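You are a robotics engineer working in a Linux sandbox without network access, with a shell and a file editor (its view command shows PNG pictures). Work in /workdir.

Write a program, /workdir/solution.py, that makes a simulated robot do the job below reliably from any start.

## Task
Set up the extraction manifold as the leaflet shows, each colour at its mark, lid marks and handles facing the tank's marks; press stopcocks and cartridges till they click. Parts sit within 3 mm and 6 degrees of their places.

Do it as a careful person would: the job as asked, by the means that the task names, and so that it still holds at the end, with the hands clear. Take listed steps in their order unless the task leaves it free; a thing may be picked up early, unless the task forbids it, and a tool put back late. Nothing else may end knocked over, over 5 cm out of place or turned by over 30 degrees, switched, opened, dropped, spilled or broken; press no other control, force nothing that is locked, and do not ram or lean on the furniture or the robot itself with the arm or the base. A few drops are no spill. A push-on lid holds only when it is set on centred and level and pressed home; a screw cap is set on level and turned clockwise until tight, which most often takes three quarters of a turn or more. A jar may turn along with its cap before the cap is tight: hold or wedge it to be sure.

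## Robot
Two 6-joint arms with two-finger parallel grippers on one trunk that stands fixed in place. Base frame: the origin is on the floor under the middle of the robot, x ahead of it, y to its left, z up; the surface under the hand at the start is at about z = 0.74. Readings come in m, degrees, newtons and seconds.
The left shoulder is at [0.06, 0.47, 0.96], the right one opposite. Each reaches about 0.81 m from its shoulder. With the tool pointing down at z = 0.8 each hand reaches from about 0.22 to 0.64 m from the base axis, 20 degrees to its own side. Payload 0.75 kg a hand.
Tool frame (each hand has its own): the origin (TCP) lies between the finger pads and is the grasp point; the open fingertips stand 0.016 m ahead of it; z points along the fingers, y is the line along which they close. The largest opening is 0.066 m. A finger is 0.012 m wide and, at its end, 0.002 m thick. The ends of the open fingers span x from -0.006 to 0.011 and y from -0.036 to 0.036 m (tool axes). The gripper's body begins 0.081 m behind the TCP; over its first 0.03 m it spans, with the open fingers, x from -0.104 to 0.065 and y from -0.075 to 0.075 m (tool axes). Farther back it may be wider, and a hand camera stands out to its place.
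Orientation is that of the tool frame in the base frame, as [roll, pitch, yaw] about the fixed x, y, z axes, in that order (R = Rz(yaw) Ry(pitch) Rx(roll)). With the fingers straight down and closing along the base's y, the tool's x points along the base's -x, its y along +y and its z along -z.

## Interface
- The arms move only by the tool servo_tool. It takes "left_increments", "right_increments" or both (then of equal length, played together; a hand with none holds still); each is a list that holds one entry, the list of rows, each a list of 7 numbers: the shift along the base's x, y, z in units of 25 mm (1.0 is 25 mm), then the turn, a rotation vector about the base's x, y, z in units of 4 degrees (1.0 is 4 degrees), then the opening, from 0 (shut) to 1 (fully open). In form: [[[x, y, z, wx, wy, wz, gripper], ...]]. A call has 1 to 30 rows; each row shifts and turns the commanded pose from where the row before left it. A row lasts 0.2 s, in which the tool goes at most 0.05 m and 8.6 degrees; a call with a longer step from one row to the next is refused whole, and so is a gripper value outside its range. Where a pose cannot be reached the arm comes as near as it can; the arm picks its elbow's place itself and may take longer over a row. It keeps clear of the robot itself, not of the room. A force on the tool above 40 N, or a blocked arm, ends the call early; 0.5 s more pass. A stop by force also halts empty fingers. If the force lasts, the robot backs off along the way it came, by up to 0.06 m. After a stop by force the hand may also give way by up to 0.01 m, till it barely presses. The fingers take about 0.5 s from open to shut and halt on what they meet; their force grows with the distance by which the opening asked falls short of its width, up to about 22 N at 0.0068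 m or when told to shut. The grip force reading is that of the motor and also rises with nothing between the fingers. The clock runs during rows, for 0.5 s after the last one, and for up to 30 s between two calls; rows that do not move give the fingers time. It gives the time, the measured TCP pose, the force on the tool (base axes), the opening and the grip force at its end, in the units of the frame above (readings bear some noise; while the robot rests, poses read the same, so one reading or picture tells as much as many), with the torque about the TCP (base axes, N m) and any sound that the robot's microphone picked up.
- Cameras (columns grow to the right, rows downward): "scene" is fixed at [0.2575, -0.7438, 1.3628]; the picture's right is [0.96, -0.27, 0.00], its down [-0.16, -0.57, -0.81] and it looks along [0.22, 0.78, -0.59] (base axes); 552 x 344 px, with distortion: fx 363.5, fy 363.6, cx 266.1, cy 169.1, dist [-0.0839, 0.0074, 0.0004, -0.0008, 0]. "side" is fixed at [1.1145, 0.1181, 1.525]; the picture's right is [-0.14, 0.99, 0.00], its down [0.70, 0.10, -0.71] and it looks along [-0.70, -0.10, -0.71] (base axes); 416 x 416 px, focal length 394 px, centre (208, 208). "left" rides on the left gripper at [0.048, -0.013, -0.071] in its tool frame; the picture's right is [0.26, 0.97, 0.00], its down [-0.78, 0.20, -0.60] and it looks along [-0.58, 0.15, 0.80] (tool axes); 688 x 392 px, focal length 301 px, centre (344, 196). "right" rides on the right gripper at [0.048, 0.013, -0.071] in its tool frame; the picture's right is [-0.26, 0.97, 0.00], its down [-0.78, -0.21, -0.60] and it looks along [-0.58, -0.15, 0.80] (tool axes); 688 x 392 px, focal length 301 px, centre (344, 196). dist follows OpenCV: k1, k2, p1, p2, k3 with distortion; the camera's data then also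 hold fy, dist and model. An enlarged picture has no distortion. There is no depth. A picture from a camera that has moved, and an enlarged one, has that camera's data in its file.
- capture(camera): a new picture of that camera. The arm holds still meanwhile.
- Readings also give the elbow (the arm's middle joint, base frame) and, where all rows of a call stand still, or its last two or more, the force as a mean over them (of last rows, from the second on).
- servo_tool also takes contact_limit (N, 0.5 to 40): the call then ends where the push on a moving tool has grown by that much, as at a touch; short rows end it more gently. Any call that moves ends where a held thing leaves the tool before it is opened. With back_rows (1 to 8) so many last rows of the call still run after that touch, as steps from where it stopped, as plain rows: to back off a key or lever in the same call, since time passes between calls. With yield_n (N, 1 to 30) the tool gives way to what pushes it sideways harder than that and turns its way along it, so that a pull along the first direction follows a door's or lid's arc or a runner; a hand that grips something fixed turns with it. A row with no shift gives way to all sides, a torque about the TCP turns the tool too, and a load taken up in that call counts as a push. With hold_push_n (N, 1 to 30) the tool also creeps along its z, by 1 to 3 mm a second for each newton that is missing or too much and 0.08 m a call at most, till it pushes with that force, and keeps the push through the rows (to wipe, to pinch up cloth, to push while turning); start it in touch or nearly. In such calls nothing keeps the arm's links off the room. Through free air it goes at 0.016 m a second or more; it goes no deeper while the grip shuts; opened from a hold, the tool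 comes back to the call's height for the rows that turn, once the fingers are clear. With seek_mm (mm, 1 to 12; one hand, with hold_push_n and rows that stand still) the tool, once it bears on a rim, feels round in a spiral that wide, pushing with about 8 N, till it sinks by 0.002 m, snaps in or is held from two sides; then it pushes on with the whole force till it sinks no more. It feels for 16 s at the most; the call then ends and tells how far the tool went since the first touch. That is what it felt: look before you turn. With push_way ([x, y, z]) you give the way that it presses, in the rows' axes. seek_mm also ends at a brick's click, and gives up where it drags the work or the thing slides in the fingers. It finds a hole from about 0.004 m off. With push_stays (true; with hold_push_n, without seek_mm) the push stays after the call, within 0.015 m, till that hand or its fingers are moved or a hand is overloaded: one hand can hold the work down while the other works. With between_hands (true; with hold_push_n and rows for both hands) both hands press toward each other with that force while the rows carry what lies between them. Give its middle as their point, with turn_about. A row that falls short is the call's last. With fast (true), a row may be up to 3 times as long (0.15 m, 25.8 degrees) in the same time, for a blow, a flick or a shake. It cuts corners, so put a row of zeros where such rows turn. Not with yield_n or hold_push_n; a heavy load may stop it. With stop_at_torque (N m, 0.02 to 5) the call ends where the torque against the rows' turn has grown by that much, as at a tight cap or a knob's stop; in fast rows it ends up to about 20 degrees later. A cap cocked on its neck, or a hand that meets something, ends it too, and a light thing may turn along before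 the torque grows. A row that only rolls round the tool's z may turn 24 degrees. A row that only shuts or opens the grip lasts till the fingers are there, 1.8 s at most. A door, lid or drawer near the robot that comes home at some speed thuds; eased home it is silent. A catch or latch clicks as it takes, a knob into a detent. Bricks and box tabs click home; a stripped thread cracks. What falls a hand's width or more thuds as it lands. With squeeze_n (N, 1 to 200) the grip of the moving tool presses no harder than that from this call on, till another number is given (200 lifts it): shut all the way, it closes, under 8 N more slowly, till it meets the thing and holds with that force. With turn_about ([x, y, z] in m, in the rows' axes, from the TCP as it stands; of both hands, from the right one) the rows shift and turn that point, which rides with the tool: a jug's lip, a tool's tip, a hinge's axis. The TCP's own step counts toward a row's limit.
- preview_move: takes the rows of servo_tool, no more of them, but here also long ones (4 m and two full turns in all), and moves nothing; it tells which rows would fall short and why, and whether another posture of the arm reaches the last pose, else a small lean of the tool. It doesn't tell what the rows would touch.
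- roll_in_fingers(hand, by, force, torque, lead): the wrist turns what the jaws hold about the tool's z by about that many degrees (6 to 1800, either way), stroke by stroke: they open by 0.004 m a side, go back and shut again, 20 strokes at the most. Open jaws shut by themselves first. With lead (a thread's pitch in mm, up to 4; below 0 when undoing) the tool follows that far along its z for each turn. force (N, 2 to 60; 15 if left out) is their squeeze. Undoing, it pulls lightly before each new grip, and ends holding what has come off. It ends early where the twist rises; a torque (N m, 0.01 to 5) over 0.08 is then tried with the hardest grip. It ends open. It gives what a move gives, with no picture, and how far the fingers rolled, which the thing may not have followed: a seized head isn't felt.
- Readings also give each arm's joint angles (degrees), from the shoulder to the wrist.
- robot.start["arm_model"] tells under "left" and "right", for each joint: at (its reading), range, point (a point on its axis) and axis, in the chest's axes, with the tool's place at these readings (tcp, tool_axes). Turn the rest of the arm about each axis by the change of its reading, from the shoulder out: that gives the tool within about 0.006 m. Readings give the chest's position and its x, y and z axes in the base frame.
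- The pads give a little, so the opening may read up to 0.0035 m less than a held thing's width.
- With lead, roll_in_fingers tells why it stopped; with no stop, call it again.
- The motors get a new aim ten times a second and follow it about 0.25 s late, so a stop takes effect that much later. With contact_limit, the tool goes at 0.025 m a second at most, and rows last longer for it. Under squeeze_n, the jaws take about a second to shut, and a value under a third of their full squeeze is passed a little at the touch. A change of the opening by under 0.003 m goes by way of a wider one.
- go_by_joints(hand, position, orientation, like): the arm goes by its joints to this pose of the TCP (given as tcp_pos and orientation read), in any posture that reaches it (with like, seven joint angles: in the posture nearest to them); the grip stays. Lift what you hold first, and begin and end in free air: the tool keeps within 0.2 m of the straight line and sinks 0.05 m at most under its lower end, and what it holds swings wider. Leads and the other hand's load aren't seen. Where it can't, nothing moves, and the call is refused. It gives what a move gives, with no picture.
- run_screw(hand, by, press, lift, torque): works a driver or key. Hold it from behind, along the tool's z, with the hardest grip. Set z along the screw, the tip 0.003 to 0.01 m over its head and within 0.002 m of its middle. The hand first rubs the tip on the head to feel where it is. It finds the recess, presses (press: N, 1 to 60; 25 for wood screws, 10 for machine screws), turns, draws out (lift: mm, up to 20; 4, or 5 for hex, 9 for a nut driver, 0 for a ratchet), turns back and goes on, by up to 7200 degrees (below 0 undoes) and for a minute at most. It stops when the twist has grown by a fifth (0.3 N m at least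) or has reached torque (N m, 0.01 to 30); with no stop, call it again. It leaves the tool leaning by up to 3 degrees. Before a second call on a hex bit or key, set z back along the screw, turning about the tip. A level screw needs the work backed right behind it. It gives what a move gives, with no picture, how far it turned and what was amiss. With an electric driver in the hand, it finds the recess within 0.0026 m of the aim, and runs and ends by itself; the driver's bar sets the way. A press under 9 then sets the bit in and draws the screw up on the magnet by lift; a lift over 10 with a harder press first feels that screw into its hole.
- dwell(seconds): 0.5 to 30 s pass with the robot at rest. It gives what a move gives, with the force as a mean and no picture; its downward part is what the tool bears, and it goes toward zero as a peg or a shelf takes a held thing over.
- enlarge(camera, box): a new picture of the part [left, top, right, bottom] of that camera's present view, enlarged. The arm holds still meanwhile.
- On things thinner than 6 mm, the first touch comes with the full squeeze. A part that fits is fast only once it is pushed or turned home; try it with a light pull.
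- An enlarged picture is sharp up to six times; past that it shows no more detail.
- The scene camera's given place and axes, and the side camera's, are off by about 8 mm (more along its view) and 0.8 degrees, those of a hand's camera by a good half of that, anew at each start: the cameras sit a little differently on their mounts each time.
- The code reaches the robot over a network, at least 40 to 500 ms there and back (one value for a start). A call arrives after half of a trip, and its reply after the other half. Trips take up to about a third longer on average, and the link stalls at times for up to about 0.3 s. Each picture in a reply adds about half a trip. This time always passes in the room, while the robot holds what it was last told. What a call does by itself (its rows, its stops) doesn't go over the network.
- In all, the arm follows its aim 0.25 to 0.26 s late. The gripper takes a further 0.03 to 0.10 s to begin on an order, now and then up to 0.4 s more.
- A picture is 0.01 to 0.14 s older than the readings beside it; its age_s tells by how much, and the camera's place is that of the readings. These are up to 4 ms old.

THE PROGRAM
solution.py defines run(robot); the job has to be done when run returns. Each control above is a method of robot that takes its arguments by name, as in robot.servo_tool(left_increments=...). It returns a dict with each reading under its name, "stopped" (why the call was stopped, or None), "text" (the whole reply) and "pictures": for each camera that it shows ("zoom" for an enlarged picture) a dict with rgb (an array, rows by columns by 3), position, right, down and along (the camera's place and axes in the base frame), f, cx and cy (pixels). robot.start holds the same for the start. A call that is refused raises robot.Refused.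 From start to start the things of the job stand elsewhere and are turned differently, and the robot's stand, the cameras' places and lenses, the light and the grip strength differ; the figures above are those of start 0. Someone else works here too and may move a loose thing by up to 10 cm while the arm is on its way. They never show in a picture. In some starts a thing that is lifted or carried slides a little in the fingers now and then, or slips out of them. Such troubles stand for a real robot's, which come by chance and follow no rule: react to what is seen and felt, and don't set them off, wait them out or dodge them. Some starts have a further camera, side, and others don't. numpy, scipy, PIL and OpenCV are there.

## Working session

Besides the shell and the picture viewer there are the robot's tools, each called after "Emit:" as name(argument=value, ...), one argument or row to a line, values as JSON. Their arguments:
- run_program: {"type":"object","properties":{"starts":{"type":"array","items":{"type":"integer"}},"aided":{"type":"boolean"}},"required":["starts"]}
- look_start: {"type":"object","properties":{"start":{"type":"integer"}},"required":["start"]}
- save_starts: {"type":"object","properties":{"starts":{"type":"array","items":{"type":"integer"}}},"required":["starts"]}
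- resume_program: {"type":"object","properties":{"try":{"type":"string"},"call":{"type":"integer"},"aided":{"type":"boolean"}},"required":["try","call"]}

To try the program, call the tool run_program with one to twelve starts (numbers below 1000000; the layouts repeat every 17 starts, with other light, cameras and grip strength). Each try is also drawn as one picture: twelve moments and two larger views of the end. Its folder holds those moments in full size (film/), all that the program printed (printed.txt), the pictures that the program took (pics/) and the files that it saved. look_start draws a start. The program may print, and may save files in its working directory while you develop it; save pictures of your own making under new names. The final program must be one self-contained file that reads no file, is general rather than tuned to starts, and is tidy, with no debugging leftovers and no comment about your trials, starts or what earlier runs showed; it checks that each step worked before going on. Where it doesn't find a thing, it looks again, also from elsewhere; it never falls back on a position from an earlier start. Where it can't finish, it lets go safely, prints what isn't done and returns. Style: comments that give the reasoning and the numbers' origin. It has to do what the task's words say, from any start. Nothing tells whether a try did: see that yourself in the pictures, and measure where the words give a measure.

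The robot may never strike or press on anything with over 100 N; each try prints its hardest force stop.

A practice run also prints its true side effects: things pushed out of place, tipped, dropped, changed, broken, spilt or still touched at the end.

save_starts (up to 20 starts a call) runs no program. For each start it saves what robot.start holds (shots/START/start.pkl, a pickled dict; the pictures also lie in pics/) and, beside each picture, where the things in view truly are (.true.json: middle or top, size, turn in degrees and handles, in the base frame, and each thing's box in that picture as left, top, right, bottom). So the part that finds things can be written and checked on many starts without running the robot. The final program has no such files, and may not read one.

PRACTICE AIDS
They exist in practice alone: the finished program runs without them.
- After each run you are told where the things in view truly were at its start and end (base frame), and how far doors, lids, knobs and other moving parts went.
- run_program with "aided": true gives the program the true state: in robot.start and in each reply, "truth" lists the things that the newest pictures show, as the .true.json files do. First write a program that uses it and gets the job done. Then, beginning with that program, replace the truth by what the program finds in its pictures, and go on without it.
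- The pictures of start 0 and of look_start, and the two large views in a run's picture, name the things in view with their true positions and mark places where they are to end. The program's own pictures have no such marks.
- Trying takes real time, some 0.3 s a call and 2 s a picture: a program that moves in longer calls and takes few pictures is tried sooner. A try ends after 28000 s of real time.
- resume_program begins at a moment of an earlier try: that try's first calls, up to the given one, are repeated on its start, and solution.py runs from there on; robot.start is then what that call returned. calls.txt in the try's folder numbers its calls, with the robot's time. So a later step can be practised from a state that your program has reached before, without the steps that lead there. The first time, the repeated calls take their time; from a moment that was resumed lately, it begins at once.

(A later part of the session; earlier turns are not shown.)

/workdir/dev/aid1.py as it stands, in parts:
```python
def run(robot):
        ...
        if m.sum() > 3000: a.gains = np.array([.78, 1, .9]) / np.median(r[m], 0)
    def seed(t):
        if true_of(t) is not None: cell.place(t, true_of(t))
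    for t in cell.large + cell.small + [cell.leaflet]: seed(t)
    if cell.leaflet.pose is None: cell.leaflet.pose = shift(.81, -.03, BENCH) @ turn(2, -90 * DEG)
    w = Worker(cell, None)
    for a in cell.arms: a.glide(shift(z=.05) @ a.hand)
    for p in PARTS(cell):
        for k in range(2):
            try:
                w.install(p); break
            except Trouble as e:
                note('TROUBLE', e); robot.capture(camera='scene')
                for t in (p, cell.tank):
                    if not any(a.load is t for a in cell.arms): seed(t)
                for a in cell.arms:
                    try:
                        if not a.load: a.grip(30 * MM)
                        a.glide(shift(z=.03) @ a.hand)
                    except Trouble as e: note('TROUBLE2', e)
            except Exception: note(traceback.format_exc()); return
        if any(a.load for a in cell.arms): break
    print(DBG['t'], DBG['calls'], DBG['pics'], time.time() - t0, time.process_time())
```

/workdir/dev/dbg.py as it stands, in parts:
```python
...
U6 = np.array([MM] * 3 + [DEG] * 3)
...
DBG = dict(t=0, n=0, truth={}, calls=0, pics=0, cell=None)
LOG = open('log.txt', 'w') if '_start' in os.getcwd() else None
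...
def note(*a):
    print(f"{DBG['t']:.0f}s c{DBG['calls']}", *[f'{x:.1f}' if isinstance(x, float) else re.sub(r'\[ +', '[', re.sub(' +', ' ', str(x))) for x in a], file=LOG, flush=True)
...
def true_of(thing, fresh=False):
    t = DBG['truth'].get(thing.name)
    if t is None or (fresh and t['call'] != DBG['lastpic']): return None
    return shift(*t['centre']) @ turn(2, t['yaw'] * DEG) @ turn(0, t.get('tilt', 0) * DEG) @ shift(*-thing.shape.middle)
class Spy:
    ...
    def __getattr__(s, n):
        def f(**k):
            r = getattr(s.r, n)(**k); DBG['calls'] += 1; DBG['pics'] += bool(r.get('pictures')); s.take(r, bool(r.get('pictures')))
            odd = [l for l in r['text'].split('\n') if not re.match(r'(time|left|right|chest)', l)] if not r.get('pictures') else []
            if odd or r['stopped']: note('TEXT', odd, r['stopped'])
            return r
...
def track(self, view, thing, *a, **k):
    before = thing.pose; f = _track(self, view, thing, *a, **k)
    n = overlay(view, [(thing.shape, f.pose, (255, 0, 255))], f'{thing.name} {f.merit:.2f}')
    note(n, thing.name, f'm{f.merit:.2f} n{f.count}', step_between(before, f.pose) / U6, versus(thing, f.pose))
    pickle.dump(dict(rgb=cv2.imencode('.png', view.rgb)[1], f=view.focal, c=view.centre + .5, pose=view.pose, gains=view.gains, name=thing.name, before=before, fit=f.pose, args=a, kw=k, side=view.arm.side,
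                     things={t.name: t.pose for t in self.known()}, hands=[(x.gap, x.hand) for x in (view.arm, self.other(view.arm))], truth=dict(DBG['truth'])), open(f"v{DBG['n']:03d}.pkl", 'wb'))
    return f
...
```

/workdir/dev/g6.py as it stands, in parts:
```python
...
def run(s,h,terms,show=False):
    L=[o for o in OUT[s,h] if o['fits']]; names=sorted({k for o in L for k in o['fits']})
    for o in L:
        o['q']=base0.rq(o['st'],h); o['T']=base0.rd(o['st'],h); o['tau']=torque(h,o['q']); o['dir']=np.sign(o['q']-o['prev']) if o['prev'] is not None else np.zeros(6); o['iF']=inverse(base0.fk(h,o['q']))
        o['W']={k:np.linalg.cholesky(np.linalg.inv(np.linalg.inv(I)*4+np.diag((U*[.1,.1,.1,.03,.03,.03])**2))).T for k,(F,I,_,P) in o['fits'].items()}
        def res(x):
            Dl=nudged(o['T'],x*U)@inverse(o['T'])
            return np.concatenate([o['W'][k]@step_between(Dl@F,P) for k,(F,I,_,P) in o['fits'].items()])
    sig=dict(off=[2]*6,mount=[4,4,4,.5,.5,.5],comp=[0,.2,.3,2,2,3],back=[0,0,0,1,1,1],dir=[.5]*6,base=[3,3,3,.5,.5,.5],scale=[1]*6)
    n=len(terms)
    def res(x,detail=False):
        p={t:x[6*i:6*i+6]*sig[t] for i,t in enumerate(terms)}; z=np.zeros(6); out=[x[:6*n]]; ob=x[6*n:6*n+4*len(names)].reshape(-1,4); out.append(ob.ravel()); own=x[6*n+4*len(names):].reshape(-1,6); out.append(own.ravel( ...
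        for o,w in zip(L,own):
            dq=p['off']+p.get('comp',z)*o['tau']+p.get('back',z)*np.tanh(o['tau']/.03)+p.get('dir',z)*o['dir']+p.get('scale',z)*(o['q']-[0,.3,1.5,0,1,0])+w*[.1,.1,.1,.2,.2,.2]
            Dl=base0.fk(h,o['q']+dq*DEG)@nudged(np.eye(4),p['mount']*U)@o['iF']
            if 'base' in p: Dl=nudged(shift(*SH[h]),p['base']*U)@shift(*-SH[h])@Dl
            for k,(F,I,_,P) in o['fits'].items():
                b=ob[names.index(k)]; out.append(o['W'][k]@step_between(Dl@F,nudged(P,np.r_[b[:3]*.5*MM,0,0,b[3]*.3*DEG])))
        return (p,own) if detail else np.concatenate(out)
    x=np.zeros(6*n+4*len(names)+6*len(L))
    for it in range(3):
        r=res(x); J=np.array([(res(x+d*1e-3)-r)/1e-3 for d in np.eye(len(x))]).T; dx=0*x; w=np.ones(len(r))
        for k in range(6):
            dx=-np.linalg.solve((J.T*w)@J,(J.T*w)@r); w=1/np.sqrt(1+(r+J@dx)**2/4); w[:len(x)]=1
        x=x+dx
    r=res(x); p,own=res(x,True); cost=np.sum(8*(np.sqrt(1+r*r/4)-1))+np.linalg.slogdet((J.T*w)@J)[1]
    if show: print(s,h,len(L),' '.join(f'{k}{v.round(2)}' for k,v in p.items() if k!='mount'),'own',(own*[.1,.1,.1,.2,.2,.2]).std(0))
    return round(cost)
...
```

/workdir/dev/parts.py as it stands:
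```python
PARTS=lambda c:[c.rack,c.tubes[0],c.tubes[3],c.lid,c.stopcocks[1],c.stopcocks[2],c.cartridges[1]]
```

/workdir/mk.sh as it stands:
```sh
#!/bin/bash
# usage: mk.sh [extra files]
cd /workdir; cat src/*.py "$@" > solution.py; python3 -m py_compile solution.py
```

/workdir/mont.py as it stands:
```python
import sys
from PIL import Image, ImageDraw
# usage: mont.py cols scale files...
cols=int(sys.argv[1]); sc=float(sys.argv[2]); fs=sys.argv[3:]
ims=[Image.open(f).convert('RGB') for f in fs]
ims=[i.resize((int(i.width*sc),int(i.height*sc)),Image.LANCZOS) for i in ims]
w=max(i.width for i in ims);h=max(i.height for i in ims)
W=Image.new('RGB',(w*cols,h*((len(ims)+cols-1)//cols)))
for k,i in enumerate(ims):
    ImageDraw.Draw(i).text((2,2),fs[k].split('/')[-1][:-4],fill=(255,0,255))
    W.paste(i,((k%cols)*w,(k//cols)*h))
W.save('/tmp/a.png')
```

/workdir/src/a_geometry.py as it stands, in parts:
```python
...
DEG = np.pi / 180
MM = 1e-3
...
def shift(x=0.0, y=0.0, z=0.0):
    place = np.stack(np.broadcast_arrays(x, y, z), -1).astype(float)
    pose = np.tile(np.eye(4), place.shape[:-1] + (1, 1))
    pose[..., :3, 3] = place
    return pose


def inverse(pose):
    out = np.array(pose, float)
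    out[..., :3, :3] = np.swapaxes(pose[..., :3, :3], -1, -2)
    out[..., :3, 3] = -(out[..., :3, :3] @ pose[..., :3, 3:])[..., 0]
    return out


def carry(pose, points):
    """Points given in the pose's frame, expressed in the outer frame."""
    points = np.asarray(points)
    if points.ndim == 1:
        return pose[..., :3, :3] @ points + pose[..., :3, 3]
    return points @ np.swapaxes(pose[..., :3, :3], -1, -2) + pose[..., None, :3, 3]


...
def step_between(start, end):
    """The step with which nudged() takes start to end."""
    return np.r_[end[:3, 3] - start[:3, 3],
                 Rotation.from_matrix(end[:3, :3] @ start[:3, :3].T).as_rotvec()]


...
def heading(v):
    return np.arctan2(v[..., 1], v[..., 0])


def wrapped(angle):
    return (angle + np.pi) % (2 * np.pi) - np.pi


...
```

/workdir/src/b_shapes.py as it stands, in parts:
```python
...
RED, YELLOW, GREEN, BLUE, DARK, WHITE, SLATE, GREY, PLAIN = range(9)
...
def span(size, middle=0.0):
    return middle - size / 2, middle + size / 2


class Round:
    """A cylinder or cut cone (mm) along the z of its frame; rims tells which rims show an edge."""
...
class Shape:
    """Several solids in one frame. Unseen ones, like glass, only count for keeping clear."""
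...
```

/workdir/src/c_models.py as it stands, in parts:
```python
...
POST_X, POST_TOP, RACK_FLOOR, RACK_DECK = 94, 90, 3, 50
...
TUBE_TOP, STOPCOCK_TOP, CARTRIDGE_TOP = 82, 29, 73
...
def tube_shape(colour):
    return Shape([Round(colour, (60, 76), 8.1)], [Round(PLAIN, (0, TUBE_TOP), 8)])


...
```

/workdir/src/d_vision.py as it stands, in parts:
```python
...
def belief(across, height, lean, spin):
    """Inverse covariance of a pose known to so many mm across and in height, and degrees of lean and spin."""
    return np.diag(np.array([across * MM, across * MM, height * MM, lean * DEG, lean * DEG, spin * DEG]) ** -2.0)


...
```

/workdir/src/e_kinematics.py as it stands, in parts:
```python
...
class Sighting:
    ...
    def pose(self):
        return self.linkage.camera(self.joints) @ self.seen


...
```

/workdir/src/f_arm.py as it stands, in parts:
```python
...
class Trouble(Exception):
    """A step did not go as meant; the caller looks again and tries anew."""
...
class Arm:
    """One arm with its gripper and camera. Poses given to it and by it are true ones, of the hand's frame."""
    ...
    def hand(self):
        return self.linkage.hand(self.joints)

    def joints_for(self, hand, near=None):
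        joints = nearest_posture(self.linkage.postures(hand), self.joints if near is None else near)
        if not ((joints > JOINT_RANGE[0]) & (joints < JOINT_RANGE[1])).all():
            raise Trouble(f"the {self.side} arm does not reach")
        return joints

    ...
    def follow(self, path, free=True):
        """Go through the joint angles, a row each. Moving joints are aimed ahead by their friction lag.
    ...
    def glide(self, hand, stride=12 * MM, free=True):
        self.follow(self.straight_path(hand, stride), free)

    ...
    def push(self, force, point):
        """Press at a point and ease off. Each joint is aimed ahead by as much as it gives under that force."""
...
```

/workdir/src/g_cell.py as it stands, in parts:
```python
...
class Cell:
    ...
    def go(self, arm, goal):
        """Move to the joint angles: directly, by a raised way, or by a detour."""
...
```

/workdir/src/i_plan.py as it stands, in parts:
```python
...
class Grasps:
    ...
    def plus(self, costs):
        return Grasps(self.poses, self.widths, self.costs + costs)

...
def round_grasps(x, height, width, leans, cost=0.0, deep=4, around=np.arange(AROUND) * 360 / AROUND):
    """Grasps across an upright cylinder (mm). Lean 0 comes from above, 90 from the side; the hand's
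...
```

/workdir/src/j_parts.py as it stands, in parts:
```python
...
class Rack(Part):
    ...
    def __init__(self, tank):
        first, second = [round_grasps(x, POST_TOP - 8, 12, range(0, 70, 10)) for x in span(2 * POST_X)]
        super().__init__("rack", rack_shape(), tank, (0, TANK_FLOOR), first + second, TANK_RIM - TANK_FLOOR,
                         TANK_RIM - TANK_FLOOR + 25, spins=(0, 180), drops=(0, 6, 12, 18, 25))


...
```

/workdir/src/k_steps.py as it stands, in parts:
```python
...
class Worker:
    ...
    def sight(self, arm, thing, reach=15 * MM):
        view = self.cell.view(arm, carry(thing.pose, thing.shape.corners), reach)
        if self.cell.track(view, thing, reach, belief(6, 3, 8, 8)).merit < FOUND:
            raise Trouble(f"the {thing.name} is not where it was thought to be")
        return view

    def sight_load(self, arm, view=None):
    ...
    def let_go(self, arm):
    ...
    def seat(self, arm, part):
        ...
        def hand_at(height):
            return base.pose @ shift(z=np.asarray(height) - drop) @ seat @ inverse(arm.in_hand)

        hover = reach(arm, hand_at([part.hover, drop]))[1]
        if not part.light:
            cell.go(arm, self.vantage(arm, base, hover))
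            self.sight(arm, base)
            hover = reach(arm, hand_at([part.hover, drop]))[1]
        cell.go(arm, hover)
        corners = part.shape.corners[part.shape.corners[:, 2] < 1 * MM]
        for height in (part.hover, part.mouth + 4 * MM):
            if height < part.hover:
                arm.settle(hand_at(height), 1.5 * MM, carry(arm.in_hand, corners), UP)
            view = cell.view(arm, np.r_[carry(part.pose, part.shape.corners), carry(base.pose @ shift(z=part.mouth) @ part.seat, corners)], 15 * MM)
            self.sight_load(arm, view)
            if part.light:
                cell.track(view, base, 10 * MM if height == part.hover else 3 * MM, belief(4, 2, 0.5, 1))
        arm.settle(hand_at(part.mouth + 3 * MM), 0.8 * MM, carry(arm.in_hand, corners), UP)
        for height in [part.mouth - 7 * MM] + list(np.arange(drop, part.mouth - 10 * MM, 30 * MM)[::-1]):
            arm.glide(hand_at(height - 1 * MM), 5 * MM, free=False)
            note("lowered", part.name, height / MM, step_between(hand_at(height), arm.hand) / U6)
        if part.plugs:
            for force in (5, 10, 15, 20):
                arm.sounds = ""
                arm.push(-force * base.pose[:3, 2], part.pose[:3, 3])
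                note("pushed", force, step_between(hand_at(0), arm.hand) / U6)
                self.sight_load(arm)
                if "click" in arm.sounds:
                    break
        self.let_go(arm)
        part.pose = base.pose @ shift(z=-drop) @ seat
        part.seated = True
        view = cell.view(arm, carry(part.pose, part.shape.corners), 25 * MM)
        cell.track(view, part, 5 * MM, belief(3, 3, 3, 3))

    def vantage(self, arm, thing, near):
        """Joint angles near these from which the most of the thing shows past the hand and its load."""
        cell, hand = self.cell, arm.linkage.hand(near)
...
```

View /tmp/a.png

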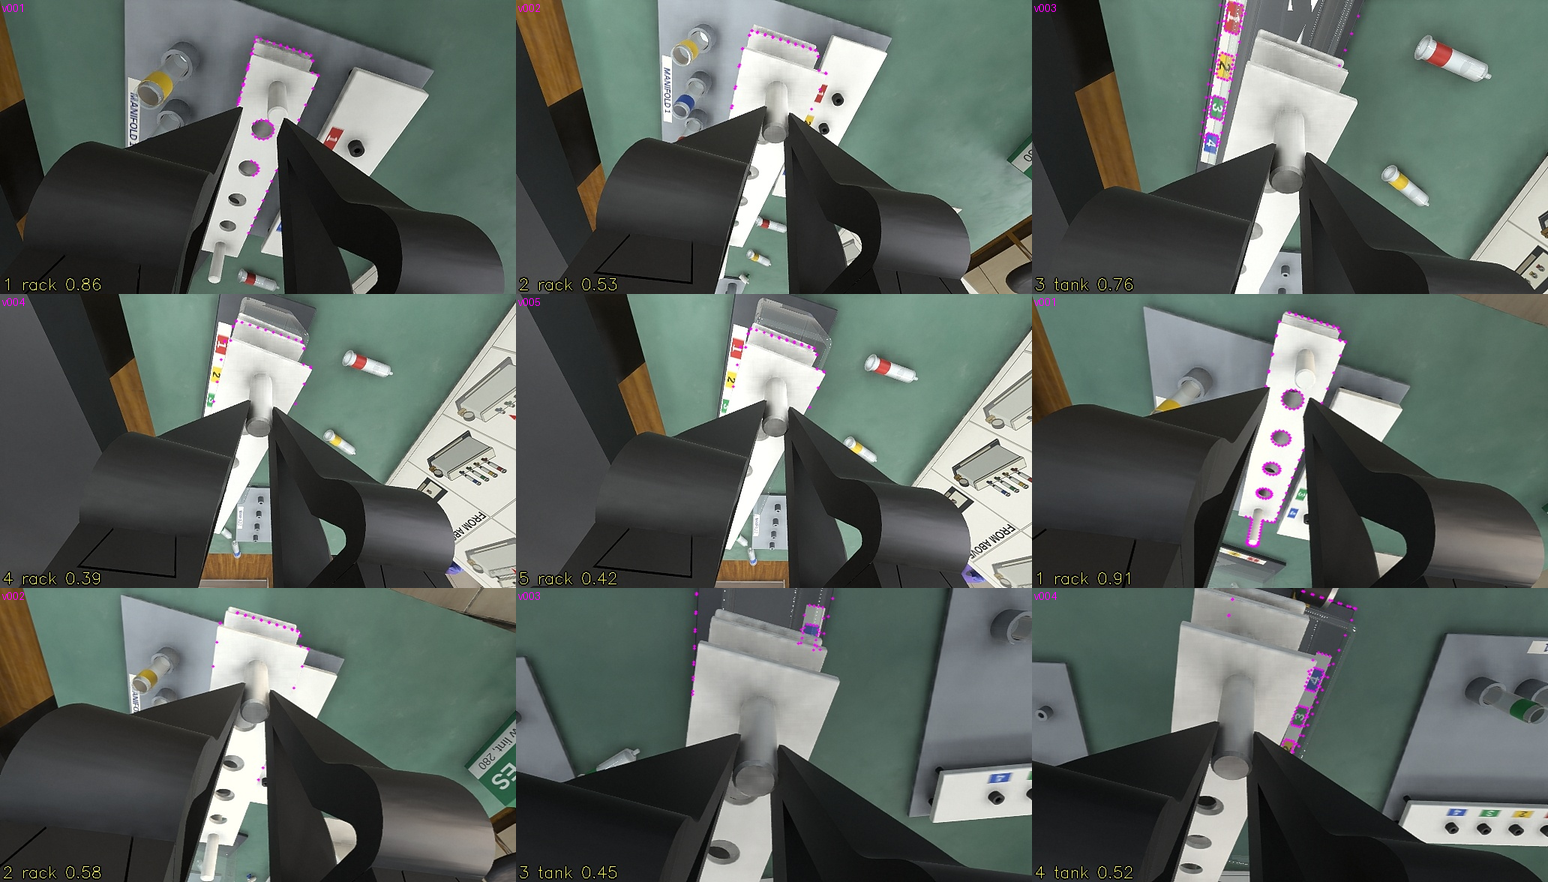

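```bash
cd /workdir/runs; cut -c1-150 008_start8/log.txt | head -38; cd ..; rm -f /tmp/a.png; python3 mont.py 3 0.75 runs/008_start10/v00{6,7}.jpg runs/008_start10/v0{13,17,19,21,22}.jpg runs/008_start8/v00{8,9}.jpg
```

```text
6s c2 plan rack 0.6L(-93,z78 l20)
14s c5 v1 rack m0.14 n35 [-1.6 7.5 -2.1 2.2 0.7 1.8] err [35. -10.2 -2.1] tilt 2.3/0 yaw -88.2/-92.0
14s c5 TROUBLE the rack is not where it was thought to be
17s c7 grip left 30.0 29.6 [0.7 1.1 -0.5]
20s c9 grip right 30.0 30.0 [0.1 0.8 -0.1]
22s c10 plan rack 0.6L(-93,z78 l20)
25s c13 v2 rack m0.79 n38 [-0.5 -0.2 1. -0.5 -0.2 -0.3] err [-0.6 0.3 1. ] tilt 0.6/0 yaw -92.3/-92.0
29s c15 settle left 2 [-0.4 1.3 0.5 0. -0. 0.1]
30s c16 settle left 0 [-0.2 0.7 0.1 -0.1 0.1 0.1]
32s c17 grip left 0.0 11.0 [-0. -0. 0.1]
35s c19 v3 rack m0.55 n14 [0.5 1.6 -1.1 0.7 -0. 0.5] err [-0.7 -0.7 1.5] tilt 0.6/1 yaw -91.8/-92.0
35s c19 plan rack -0.4L(-93,z78 l21)
41s c21 v4 tank m0.71 n89 [1.8 -2.1 -0.4 2.4 -2.2 0.1] err [-0.3 -4.4 -0.2] tilt 3.2/0 yaw -20.9/-21.0
43s c23 v5 rack m0.43 n14 [-1. 0.7 -3.6 2.4 1.3 -0.9] err [-0.2 -2.2 -3.1] tilt 5.5/3 yaw -21.8/-21.0
45s c24 settle left 1 [-0.4 -0.6 -1.7 -0.1 -0.1 -0.2]
45s c25 v6 rack m0.49 n14 [-0.5 -0.2 -0.5 0.1 0.1 -0.2] err [-0.7 -0.7 0.9] tilt 3.3/3 yaw -21.2/-21.0
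45s c25 settle left 0 [-0.2 -0.5 -0.1 0. -0.1 -0. ]
47s c26 lowered rack 92.0 [0.1 -0.1 9.2 -0.9 -0.7 -0.2]
50s c27 lowered rack 66.0 [3.6 -3.6 33.7 -3.3 -2.2 -0.3]
54s c28 lowered rack 36.0 [6.2 -7.6 49.9 -4.9 -3. -0.2]
58s c29 lowered rack 6.0 [7.8 -11.2 67.2 -6.3 -3.8 -0.2]
60s c30 grip left 16.8 17.3 [0. -1.8 0.1]
62s c32 v7 rack m0.04 n82 [-0.4 -0.7 -0.7 1.1 1.5 0.2] err [-0.5 5.8 -100.2] tilt 3.5/0 yaw -20.7/-21.0
62s c32 plan red tube 1.4L(2,z72 l30)
67s c34 v8 red tube m0.57 n32 [0.2 -0.7 1.1 -1.2 -1.2 0. ] err [-0.6 0.1 1. ] tilt 1.7/0 yaw -90.0/-90.0
69s c35 settle left 1 [-0.1 0.8 -0.4 0. 0.3 -0. ]
71s c36 settle left 0 [-0.4 -0.8 0.2 -0.1 0.2 -0.4]
72s c37 grip left 0.0 14.3 [1.1 -0.3 0.3]
75s c39 v9 red tube m0.65 n18 [-0.9 1.4 -0.2 1.2 0.5 0. ] err [-1.1 -0.1 0.8] tilt 0.9/1 yaw -89.8/-87.0
75s c39 plan red tube 0.0L(3,z72 l31)
79s c41 v10 red tube m0.62 n18 [-0.1 0.6 -0. 0.6 0.1 0. ] err [0.2 0.1 0.4] tilt 3.7/4 yaw -141.3/-139.0
79s c41 v11 rack m0.00 n0 [0. 0. 0. 0. 0. 0.] err [24.8 109.3 28.5] tilt 3.2/96 yaw -20.9/-5.0
83s c43 settle left 2 [0.5 -0.4 2.8 -0.2 -0. -0.2]
83s c44 v12 red tube m0.64 n17 [-0.1 -0.3 -0.4 0.1 -0. 0. ] err [0.7 -0.1 -0.3] tilt 3.4/3 yaw -140.9/-138.0
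83s c44 v13 rack m0.00 n41 [0. 0. 0. -0. 0. -0.] err [24.8 109.3 28.5] tilt 3.2/96 yaw -20.9/-5.0
90s c49 settle left 5 [0.7 -0.7 1.4 -0.4 -0.3 -0.2]
92s c50 lowered red tube 40.0 [-0.9 -0.9 5.7 -0.3 -0.1 -0.4]
94s c51 lowered red tube 36.0 [-1.7 -0. 5.4 -0.3 -0.1 -0.5]
```

View /tmp/a.png

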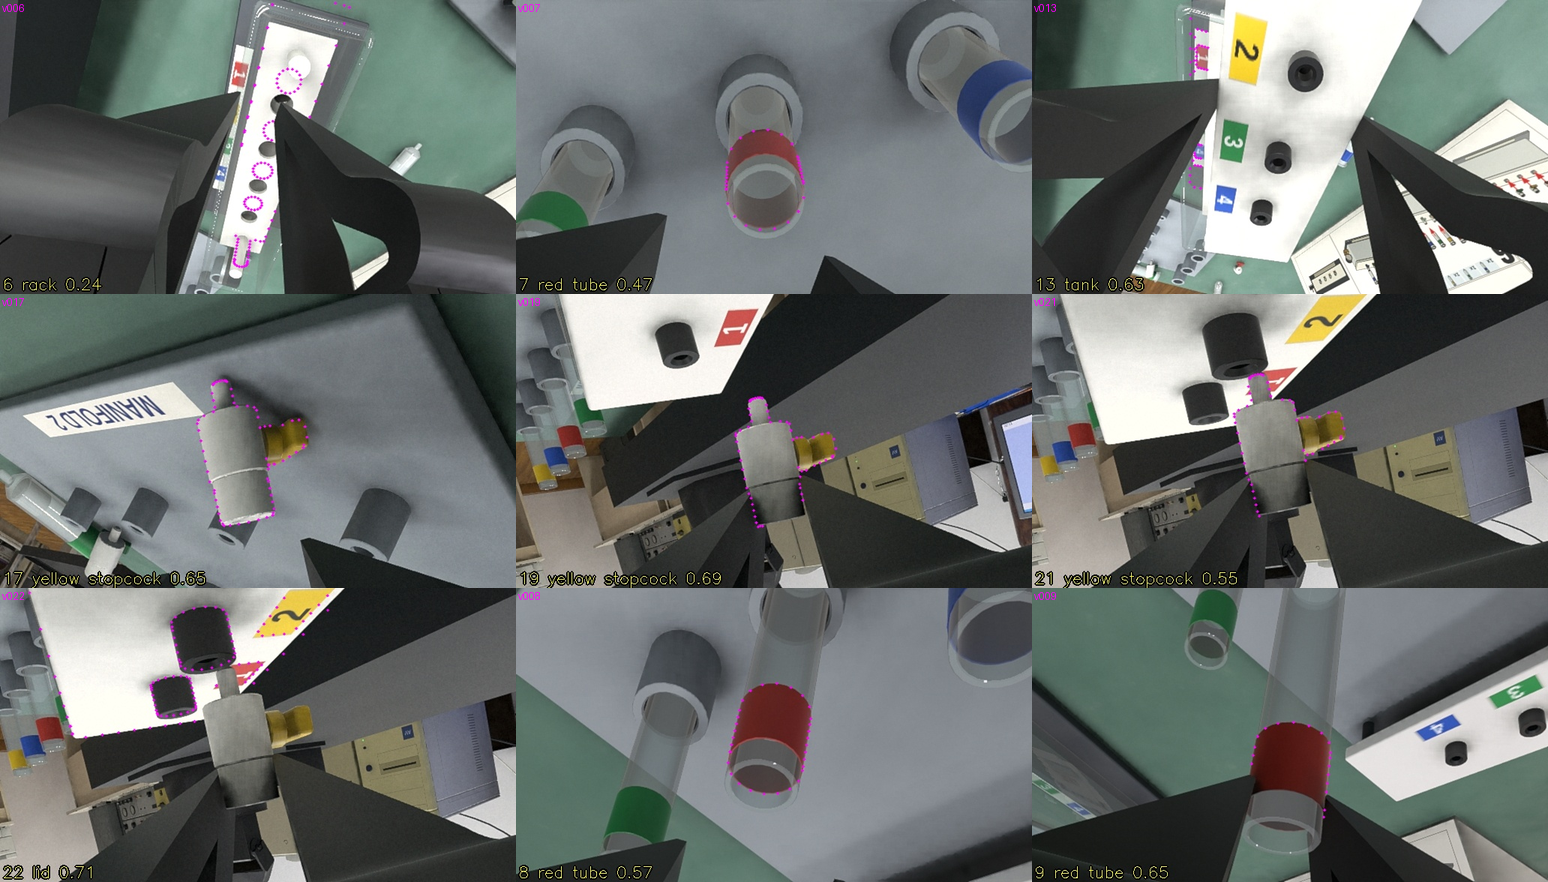

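```bash
cd /workdir; python3 - <<'E'
s=open('src/c_models.py').read()
s=s.replace("""    return Shape([Round(colour, (60, 76), 8.1)], [Round(PLAIN, (0, TUBE_TOP), 8)])""","""    bore = Round(PLAIN, (76, 76.05), 8.1, rims=())  # seen from inside, the band is too dull to count
    return Shape([Round(colour, (60, 76), 8.1), bore], [Round(PLAIN, (0, TUBE_TOP), 8)])""")
open('src/c_models.py','w').write(s)
s=open('src/j_parts.py').read()
s=s.replace("""        first, second = [round_grasps(x, POST_TOP - 8, 12, range(0, 70, 10)) for x in span(2 * POST_X)]""","""        around = np.add.outer([90, 270], [-20, -10, 0, 10, 20]).ravel()
        first, second = [round_grasps(x, POST_TOP - 8, 12, range(0, 70, 10), around=around).plus(np.resize(np.abs(np.cos(around * DEG)), 140)) for x in span(2 * POST_X)]""")
open('src/j_parts.py','w').write(s)
s=open('src/k_steps.py').read()
s=s.replace("""belief(6, 3, 8, 8)).merit""","""belief(10, 1.5, 0.2, 3) if thing.flat else belief(6, 3, 1, 8) if thing.pose[2, 2] > 0.99 else belief(6, 3, 8, 8)).merit""")
a=s.index("        for height in [part.mouth - 7"); b=s.index("        self.let_go(arm)\n        part.pose")
s=s[:a]+'''        for height in [part.mouth - 7 * MM] + list(np.arange(drop, part.mouth - 10 * MM, 15 * MM)[::-1]):
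            arm.glide(hand_at(height), 5 * MM, free=False)
            note("lowered", part.name, height / MM, step_between(hand_at(height), arm.hand) / U6, arm.force)
            for radius in (1.2, 2.4, 3.6, 5, None):
                lag = arm.hand[2, 3] - hand_at(height)[2, 3]
                if part.plugs or lag < 4 * MM:
                    break
                if radius is None:
                    self.sight_load(arm)
                    arm.glide(hand_at(part.hover))
                    raise Trouble(f"the {part.name} does not go in")
                angles = np.linspace(0, 2.5 * np.pi, 16)
                hands = shift(radius * MM * np.cos(angles), radius * MM * np.sin(angles)) @ hand_at(max(height, height + lag - 7 * MM))
                arm.follow([arm.joints_for(hand) for hand in hands] + [arm.joints_for(hand_at(height))], free=False)
                note("wiggled", radius, step_between(hand_at(height), arm.hand) / U6, arm.force)
        if part.plugs:
            for force in (1.5, 3, 4.5, 6, 8):
                if "snap" in arm.sounds:
                    break
                arm.push(-force * base.pose[:3, 2], part.pose[:3, 3])
                note("pushed", force, step_between(hand_at(0), arm.hand) / U6)
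            self.sight_load(arm)
            if "snap" not in arm.sounds:
                arm.glide(hand_at(part.hover))
                raise Trouble(f"the {part.name} does not click")
'''+s[b:]
s=s.replace("        cell.go(arm, hover)\n","        cell.go(arm, hover)\n        arm.sounds = ''\n")
s=s.replace("belief(4, 2, 0.5, 1))","belief(4, 2, 0.2, 1))")
s=s.replace("""        part.seated = True
        view = cell.view(arm, carry(part.pose, part.shape.corners), 25 * MM)
        cell.track(view, part, 5 * MM, belief(3, 3, 3, 3))
""","""        view = cell.view(arm, carry(part.pose, part.shape.corners), 25 * MM)
        cell.track(view, part, 8 * MM, belief(3, 3, 3 if part.light else 0.3, 3))
        note("RESULT", part.name, step_between(base.pose @ shift(z=-drop) @ seat, part.pose) / U6, truly(part))
        part.seated = True
""")
open('src/k_steps.py','w').write(s)
s=open('dev/dbg.py').read()
s=s.replace("(time|left|right|chest)","(time|left|right|chest|stops so|stopped in)")
s+='''
def truly(part):
    P, B = true_of(part), true_of(part.base)
    if P is None or B is None: return ''
    return f"truly {(carry(inverse(B @ part.seat), carry(P, part.shape.middle)) - part.shape.middle) / MM} tilt {DBG['truth'][part.name].get('tilt')} yaw {wrapped(heading(P[:3, 0]) - heading(B[:3, 0])) / DEG:.0f}"
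_send = Arm.send
MOV = open('moves.pkl', 'wb') if LOG else None
_read = Arm.read
def read(self, r):
    _read(self, r); self.wrench = np.r_[self.force, r[self.side + '_wrist_torque']]; self.squeeze = r[self.side + '_grasp_force']
Arm.read = read
def send(self, aims, **k):
    q0, a0 = self.joints, self.aim
    try: _send(self, aims, **k)
    finally: pickle.dump(dict(call=DBG['calls'], side=self.side, q0=q0, q=self.joints, a0=a0, aims=np.array(aims), w=self.wrench, load=self.load and self.load.name, gap=self.gap, sq=self.squeeze), MOV); MOV.flush()
Arm.send = send
'''
open('dev/dbg.py','w').write(s)
s=open('dev/aid1.py').read()
s=s.replace("if any(a.load for a in cell.arms): break","if any(a.load for a in cell.arms) or not p.seated: break").replace("range(2):","range(3):")
open('dev/aid1.py','w').write(s)
E
./mk.sh dev/dbg.py dev/aid1.py dev/parts.py
```

```text
(no output)
```

Emit:
run_program(
  starts=[10,16,13,8],
  aided=true,
)

```text
start 10: the program ran to its end; ended at 344 s after 172 calls; force stops 0; side effects: spe cock yellow is still touched; picture: runs/009_start10/film.png
truly, at the start (base frame, m): glass manifold tank middle [0.361, 0.04, 0.795], turned -68.0 degrees; white tube rack middle [0.375, 0.35, 0.793], turned -90.0 degrees; manifold lid middle [0.457, 0.35, 0.768], turned -90.0 degrees; red collection tube middle [0.3, 0.324, 0.789], turned -90.0 degrees; yellow collection tube middle [0.3, 0.428, 0.789], turned -90.0 degrees; green collection tube middle [0.3, 0.272, 0.789], turned -90.0 degrees; blue collection tube middle [0.3, 0.376, 0.789], turned -90.0 degrees; red stopcock middle [0.52, -0.276, 0.75], turned 3.0 degrees; red extraction cartridge middle [0.303, -0.424, 0.749], turned -123.0 degrees; yellow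 stopcock middle [0.307, -0.194, 0.757], turned 112.0 degrees; yellow extraction cartridge middle [0.529, -0.399, 0.749], turned 18.0 degrees; green stopcock middle [0.371, -0.36, 0.757], turned 32.0 degrees; green extraction cartridge middle [0.358, -0.406, 0.749], turned 84.0 degrees; blue stopcock middle [0.283, -0.123, 0.747], turned 88.0 degrees; blue extraction cartridge middle [0.495, 0.091, 0.749], turned 9.0 degrees; manifold tube board middle [0.375, 0.35, 0.756], turned -90.0 degrees
truly, at the end (base frame, m): glass manifold tank middle [0.361, 0.04, 0.795], turned -68.0 degrees; white tube rack middle [0.354, 0.056, 0.801], turned -68.0 degrees; manifold lid middle [0.356, 0.054, 0.848], turned -68.0 degrees; red collection tube middle [0.332, 0.112, 0.801], turned -56.0 degrees; yellow collection tube middle [0.3, 0.428, 0.789], turned -90.0 degrees; green collection tube middle [0.3, 0.272, 0.789], turned -90.0 degrees; blue collection tube middle [0.377, 0.001, 0.801], turned -65.0 degrees; red stopcock middle [0.52, -0.276, 0.75], turned 3.0 degrees; red extraction cartridge middle [0.303, -0.424, 0.749], turned -123.0 degrees; yellow stopcock middle [0.434, -0.001, 1.037], turned -144.0 degrees; yellow extraction cartridge middle [0.529, -0.399, 0.749], turned 18.0 degrees; green stopcock middle [0.371, -0.36, 0.757], turned 32.0 degrees; green extraction cartridge middle [0.358, -0.406, 0.749], turned 84.0 degrees; blue stopcock middle [0.283, -0.123, 0.747], turned 88.0 degrees; blue extraction cartridge middle [0.495, 0.091, 0.749], turned 9.0 degrees; manifold tube board middle [0.375, 0.35, 0.756], turned -90.0 degrees
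344.1 172 35 630.1989023685455 12.079528801

start 16: the program ran to its end; ended at 470 s after 244 calls; force stops 0; side effects: spe cartridge yellow on the floor; picture: runs/009_start16/film.png
truly, at the start (base frame, m): glass manifold tank middle [0.343, -0.01, 0.795], turned -101.0 degrees; white tube rack middle [0.425, 0.3, 0.793], turned -90.0 degrees; manifold lid middle [0.507, 0.3, 0.768], turned -90.0 degrees; red collection tube middle [0.35, 0.274, 0.789], turned -90.0 degrees; yellow collection tube middle [0.35, 0.378, 0.789], turned -90.0 degrees; green collection tube middle [0.35, 0.222, 0.789], turned -90.0 degrees; blue collection tube middle [0.35, 0.326, 0.789], turned -90.0 degrees; red stopcock middle [0.47, -0.425, 0.75], turned -180.0 degrees; red extraction cartridge middle [0.513, 0.06, 0.749], turned -104.0 degrees; yellow stopcock middle [0.539, -0.38, 0.75], turned -78.0 degrees; yellow extraction cartridge middle [0.517, -0.077, 0.749], turned -123.0 degrees; green stopcock middle [0.502, -0.18, 0.75], turned -94.0 degrees; green extraction cartridge middle [0.31, -0.368, 0.749], turned -151.0 degrees; blue stopcock middle [0.481, -0.471, 0.75], turned 125.0 degrees; blue extraction cartridge middle [0.341, -0.453, 0.749], turned 8.0 degrees; manifold cartridge board middle [0.425, -0.31, 0.759], turned -90.0 degrees
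truly, at the end (base frame, m): glass manifold tank middle [0.343, -0.01, 0.795], turned -101.0 degrees; white tube rack middle [0.347, 0.007, 0.801], turned -101.0 degrees; manifold lid middle [0.347, 0.005, 0.848], turned -101.0 degrees; red collection tube middle [0.359, 0.066, 0.801], turned -91.0 degrees; yellow collection tube middle [0.35, 0.378, 0.789], turned -90.0 degrees; green collection tube middle [0.35, 0.222, 0.789], turned -90.0 degrees; blue collection tube middle [0.334, -0.05, 0.801], turned -79.0 degrees; red stopcock middle [0.47, -0.425, 0.75], turned -180.0 degrees; red extraction cartridge middle [0.513, 0.06, 0.749], turned -104.0 degrees; yellow stopcock middle [0.347, 0.025, 0.877], turned -100.0 degrees; yellow extraction cartridge middle [0.27, 0.436, 0.009], turned -143.0 degrees; green stopcock middle [0.339, -0.014, 0.877], turned -102.0 degrees; green extraction cartridge middle [0.31, -0.368, 0.749], turned -151.0 degrees; blue stopcock middle [0.481, -0.471, 0.75], turned 125.0 degrees; blue extraction cartridge middle [0.341, -0.453, 0.749], turned 8.0 degrees; manifold tube board middle [0.425, 0.3, 0.756], turned -90.0 degrees
469.7 244 44 799.2678015232086 15.592373736

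start 13: the program ran to its end; ended at 201 s after 120 calls; force stops 0; side effects: spe lid is still touched; picture: runs/009_start13/film.png
truly, at the start (base frame, m): glass manifold tank middle [0.43, 0.049, 0.795], turned 167.0 degrees; white tube rack middle [0.49, 0.398, 0.793], turned -90.0 degrees; manifold lid middle [0.557, 0.35, 0.768], turned -90.0 degrees; red collection tube middle [0.4, 0.324, 0.789], turned -90.0 degrees; yellow collection tube middle [0.4, 0.428, 0.789], turned -90.0 degrees; green collection tube middle [0.4, 0.272, 0.789], turned -90.0 degrees; blue collection tube middle [0.4, 0.376, 0.789], turned -90.0 degrees; red stopcock middle [0.402, -0.267, 0.757], turned 113.0 degrees; red extraction cartridge middle [0.361, -0.236, 0.751], turned -92.0 degrees; yellow stopcock middle [0.493, -0.412, 0.75], turned -172.0 degrees; yellow extraction cartridge middle [0.51, -0.384, 0.749], turned 84.0 degrees; green stopcock middle [0.469, -0.257, 0.757], turned -32.0 degrees; green extraction cartridge middle [0.501, -0.107, 0.749], turned 25.0 degrees; blue stopcock middle [0.638, -0.136, 0.75], turned 71.0 degrees; blue extraction cartridge middle [0.597, -0.324, 0.749], turned 94.0 degrees; manifold tube board middle [0.475, 0.35, 0.756], turned -90.0 degrees
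truly, at the end (base frame, m): glass manifold tank middle [0.429, 0.049, 0.795], turned 167.0 degrees; white tube rack middle [0.444, 0.047, 0.801], turned 167.0 degrees; manifold lid middle [0.342, 0.095, 0.923], turned 167.0 degrees; red collection tube middle [0.503, 0.033, 0.801], turned -107.0 degrees; yellow collection tube middle [0.4, 0.428, 0.789], turned -90.0 degrees; green collection tube middle [0.4, 0.272, 0.789], turned -90.0 degrees; blue collection tube middle [0.385, 0.061, 0.801], turned -158.0 degrees; red extraction cartridge middle [0.361, -0.236, 0.751], turned -92.0 degrees; yellow stopcock middle [0.493, -0.412, 0.75], turned -172.0 degrees; yellow extraction cartridge middle [0.51, -0.384, 0.749], turned 84.0 degrees; green stopcock middle [0.469, -0.257, 0.757], turned -32.0 degrees; green extraction cartridge middle [0.501, -0.107, 0.749], turned 25.0 degrees; blue stopcock middle [0.638, -0.136, 0.75], turned 71.0 degrees; blue extraction cartridge middle [0.597, -0.324, 0.749], turned 94.0 degrees; manifold tube board middle [0.475, 0.35, 0.756], turned -90.0 degrees; manifold cartridge board middle [0.475, -0.26, 0.759], turned -90.0 degrees
201.0 120 24 362.09348011016846 7.997426449

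start 8: the program ran to its end; ended at 87 s after 50 calls; force stops 0; side effects: spe rack is still touched; picture: runs/009_start8/film.png
truly, at the start (base frame, m): glass manifold tank middle [0.429, -0.098, 0.795], turned -21.0 degrees; white tube rack middle [0.475, 0.25, 0.793], turned -90.0 degrees; manifold lid middle [0.557, 0.25, 0.768], turned -90.0 degrees; red collection tube middle [0.4, 0.224, 0.789], turned -90.0 degrees; yellow collection tube middle [0.4, 0.328, 0.789], turned -90.0 degrees; green collection tube middle [0.4, 0.172, 0.789], turned -90.0 degrees; blue collection tube middle [0.4, 0.276, 0.789], turned -90.0 degrees; red stopcock middle [0.458, -0.493, 0.75], turned 104.0 degrees; red extraction cartridge middle [0.492, -0.408, 0.757], turned 16.0 degrees; yellow stopcock middle [0.405, -0.386, 0.757], turned 144.0 degrees; yellow extraction cartridge middle [0.59, -0.28, 0.749], turned -155.0 degrees; green stopcock middle [0.491, -0.512, 0.75], turned -25.0 degrees; green extraction cartridge middle [0.621, -0.32, 0.749], turned 105.0 degrees; blue stopcock middle [0.377, -0.439, 0.75], turned 146.0 degrees; blue extraction cartridge middle [0.327, -0.238, 0.749], turned 6.0 degrees; manifold tube board middle [0.475, 0.25, 0.756], turned -90.0 degrees
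truly, at the end (base frame, m): glass manifold tank middle [0.429, -0.098, 0.795], turned -21.0 degrees; white tube rack middle [0.414, -0.096, 0.952], turned 159.0 degrees; manifold lid middle [0.557, 0.25, 0.768], turned -90.0 degrees; red collection tube middle [0.4, 0.224, 0.789], turned -90.0 degrees; yellow collection tube middle [0.4, 0.328, 0.789], turned -90.0 degrees; green collection tube middle [0.4, 0.172, 0.789], turned -90.0 degrees; blue collection tube middle [0.4, 0.276, 0.789], turned -90.0 degrees; red stopcock middle [0.458, -0.493, 0.75], turned 104.0 degrees; red extraction cartridge middle [0.492, -0.408, 0.757], turned 16.0 degrees; yellow stopcock middle [0.405, -0.386, 0.757], turned 144.0 degrees; yellow extraction cartridge middle [0.59, -0.28, 0.749], turned -155.0 degrees; green stopcock middle [0.491, -0.512, 0.75], turned -25.0 degrees; green extraction cartridge middle [0.621, -0.32, 0.749], turned 105.0 degrees; blue stopcock middle [0.377, -0.439, 0.75], turned 146.0 degrees; blue extraction cartridge middle [0.327, -0.238, 0.749], turned 6.0 degrees; manifold cartridge board middle [0.475, -0.36, 0.759], turned -90.0 degrees
87.0 50 11 173.1370882987976 3.80994355
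```

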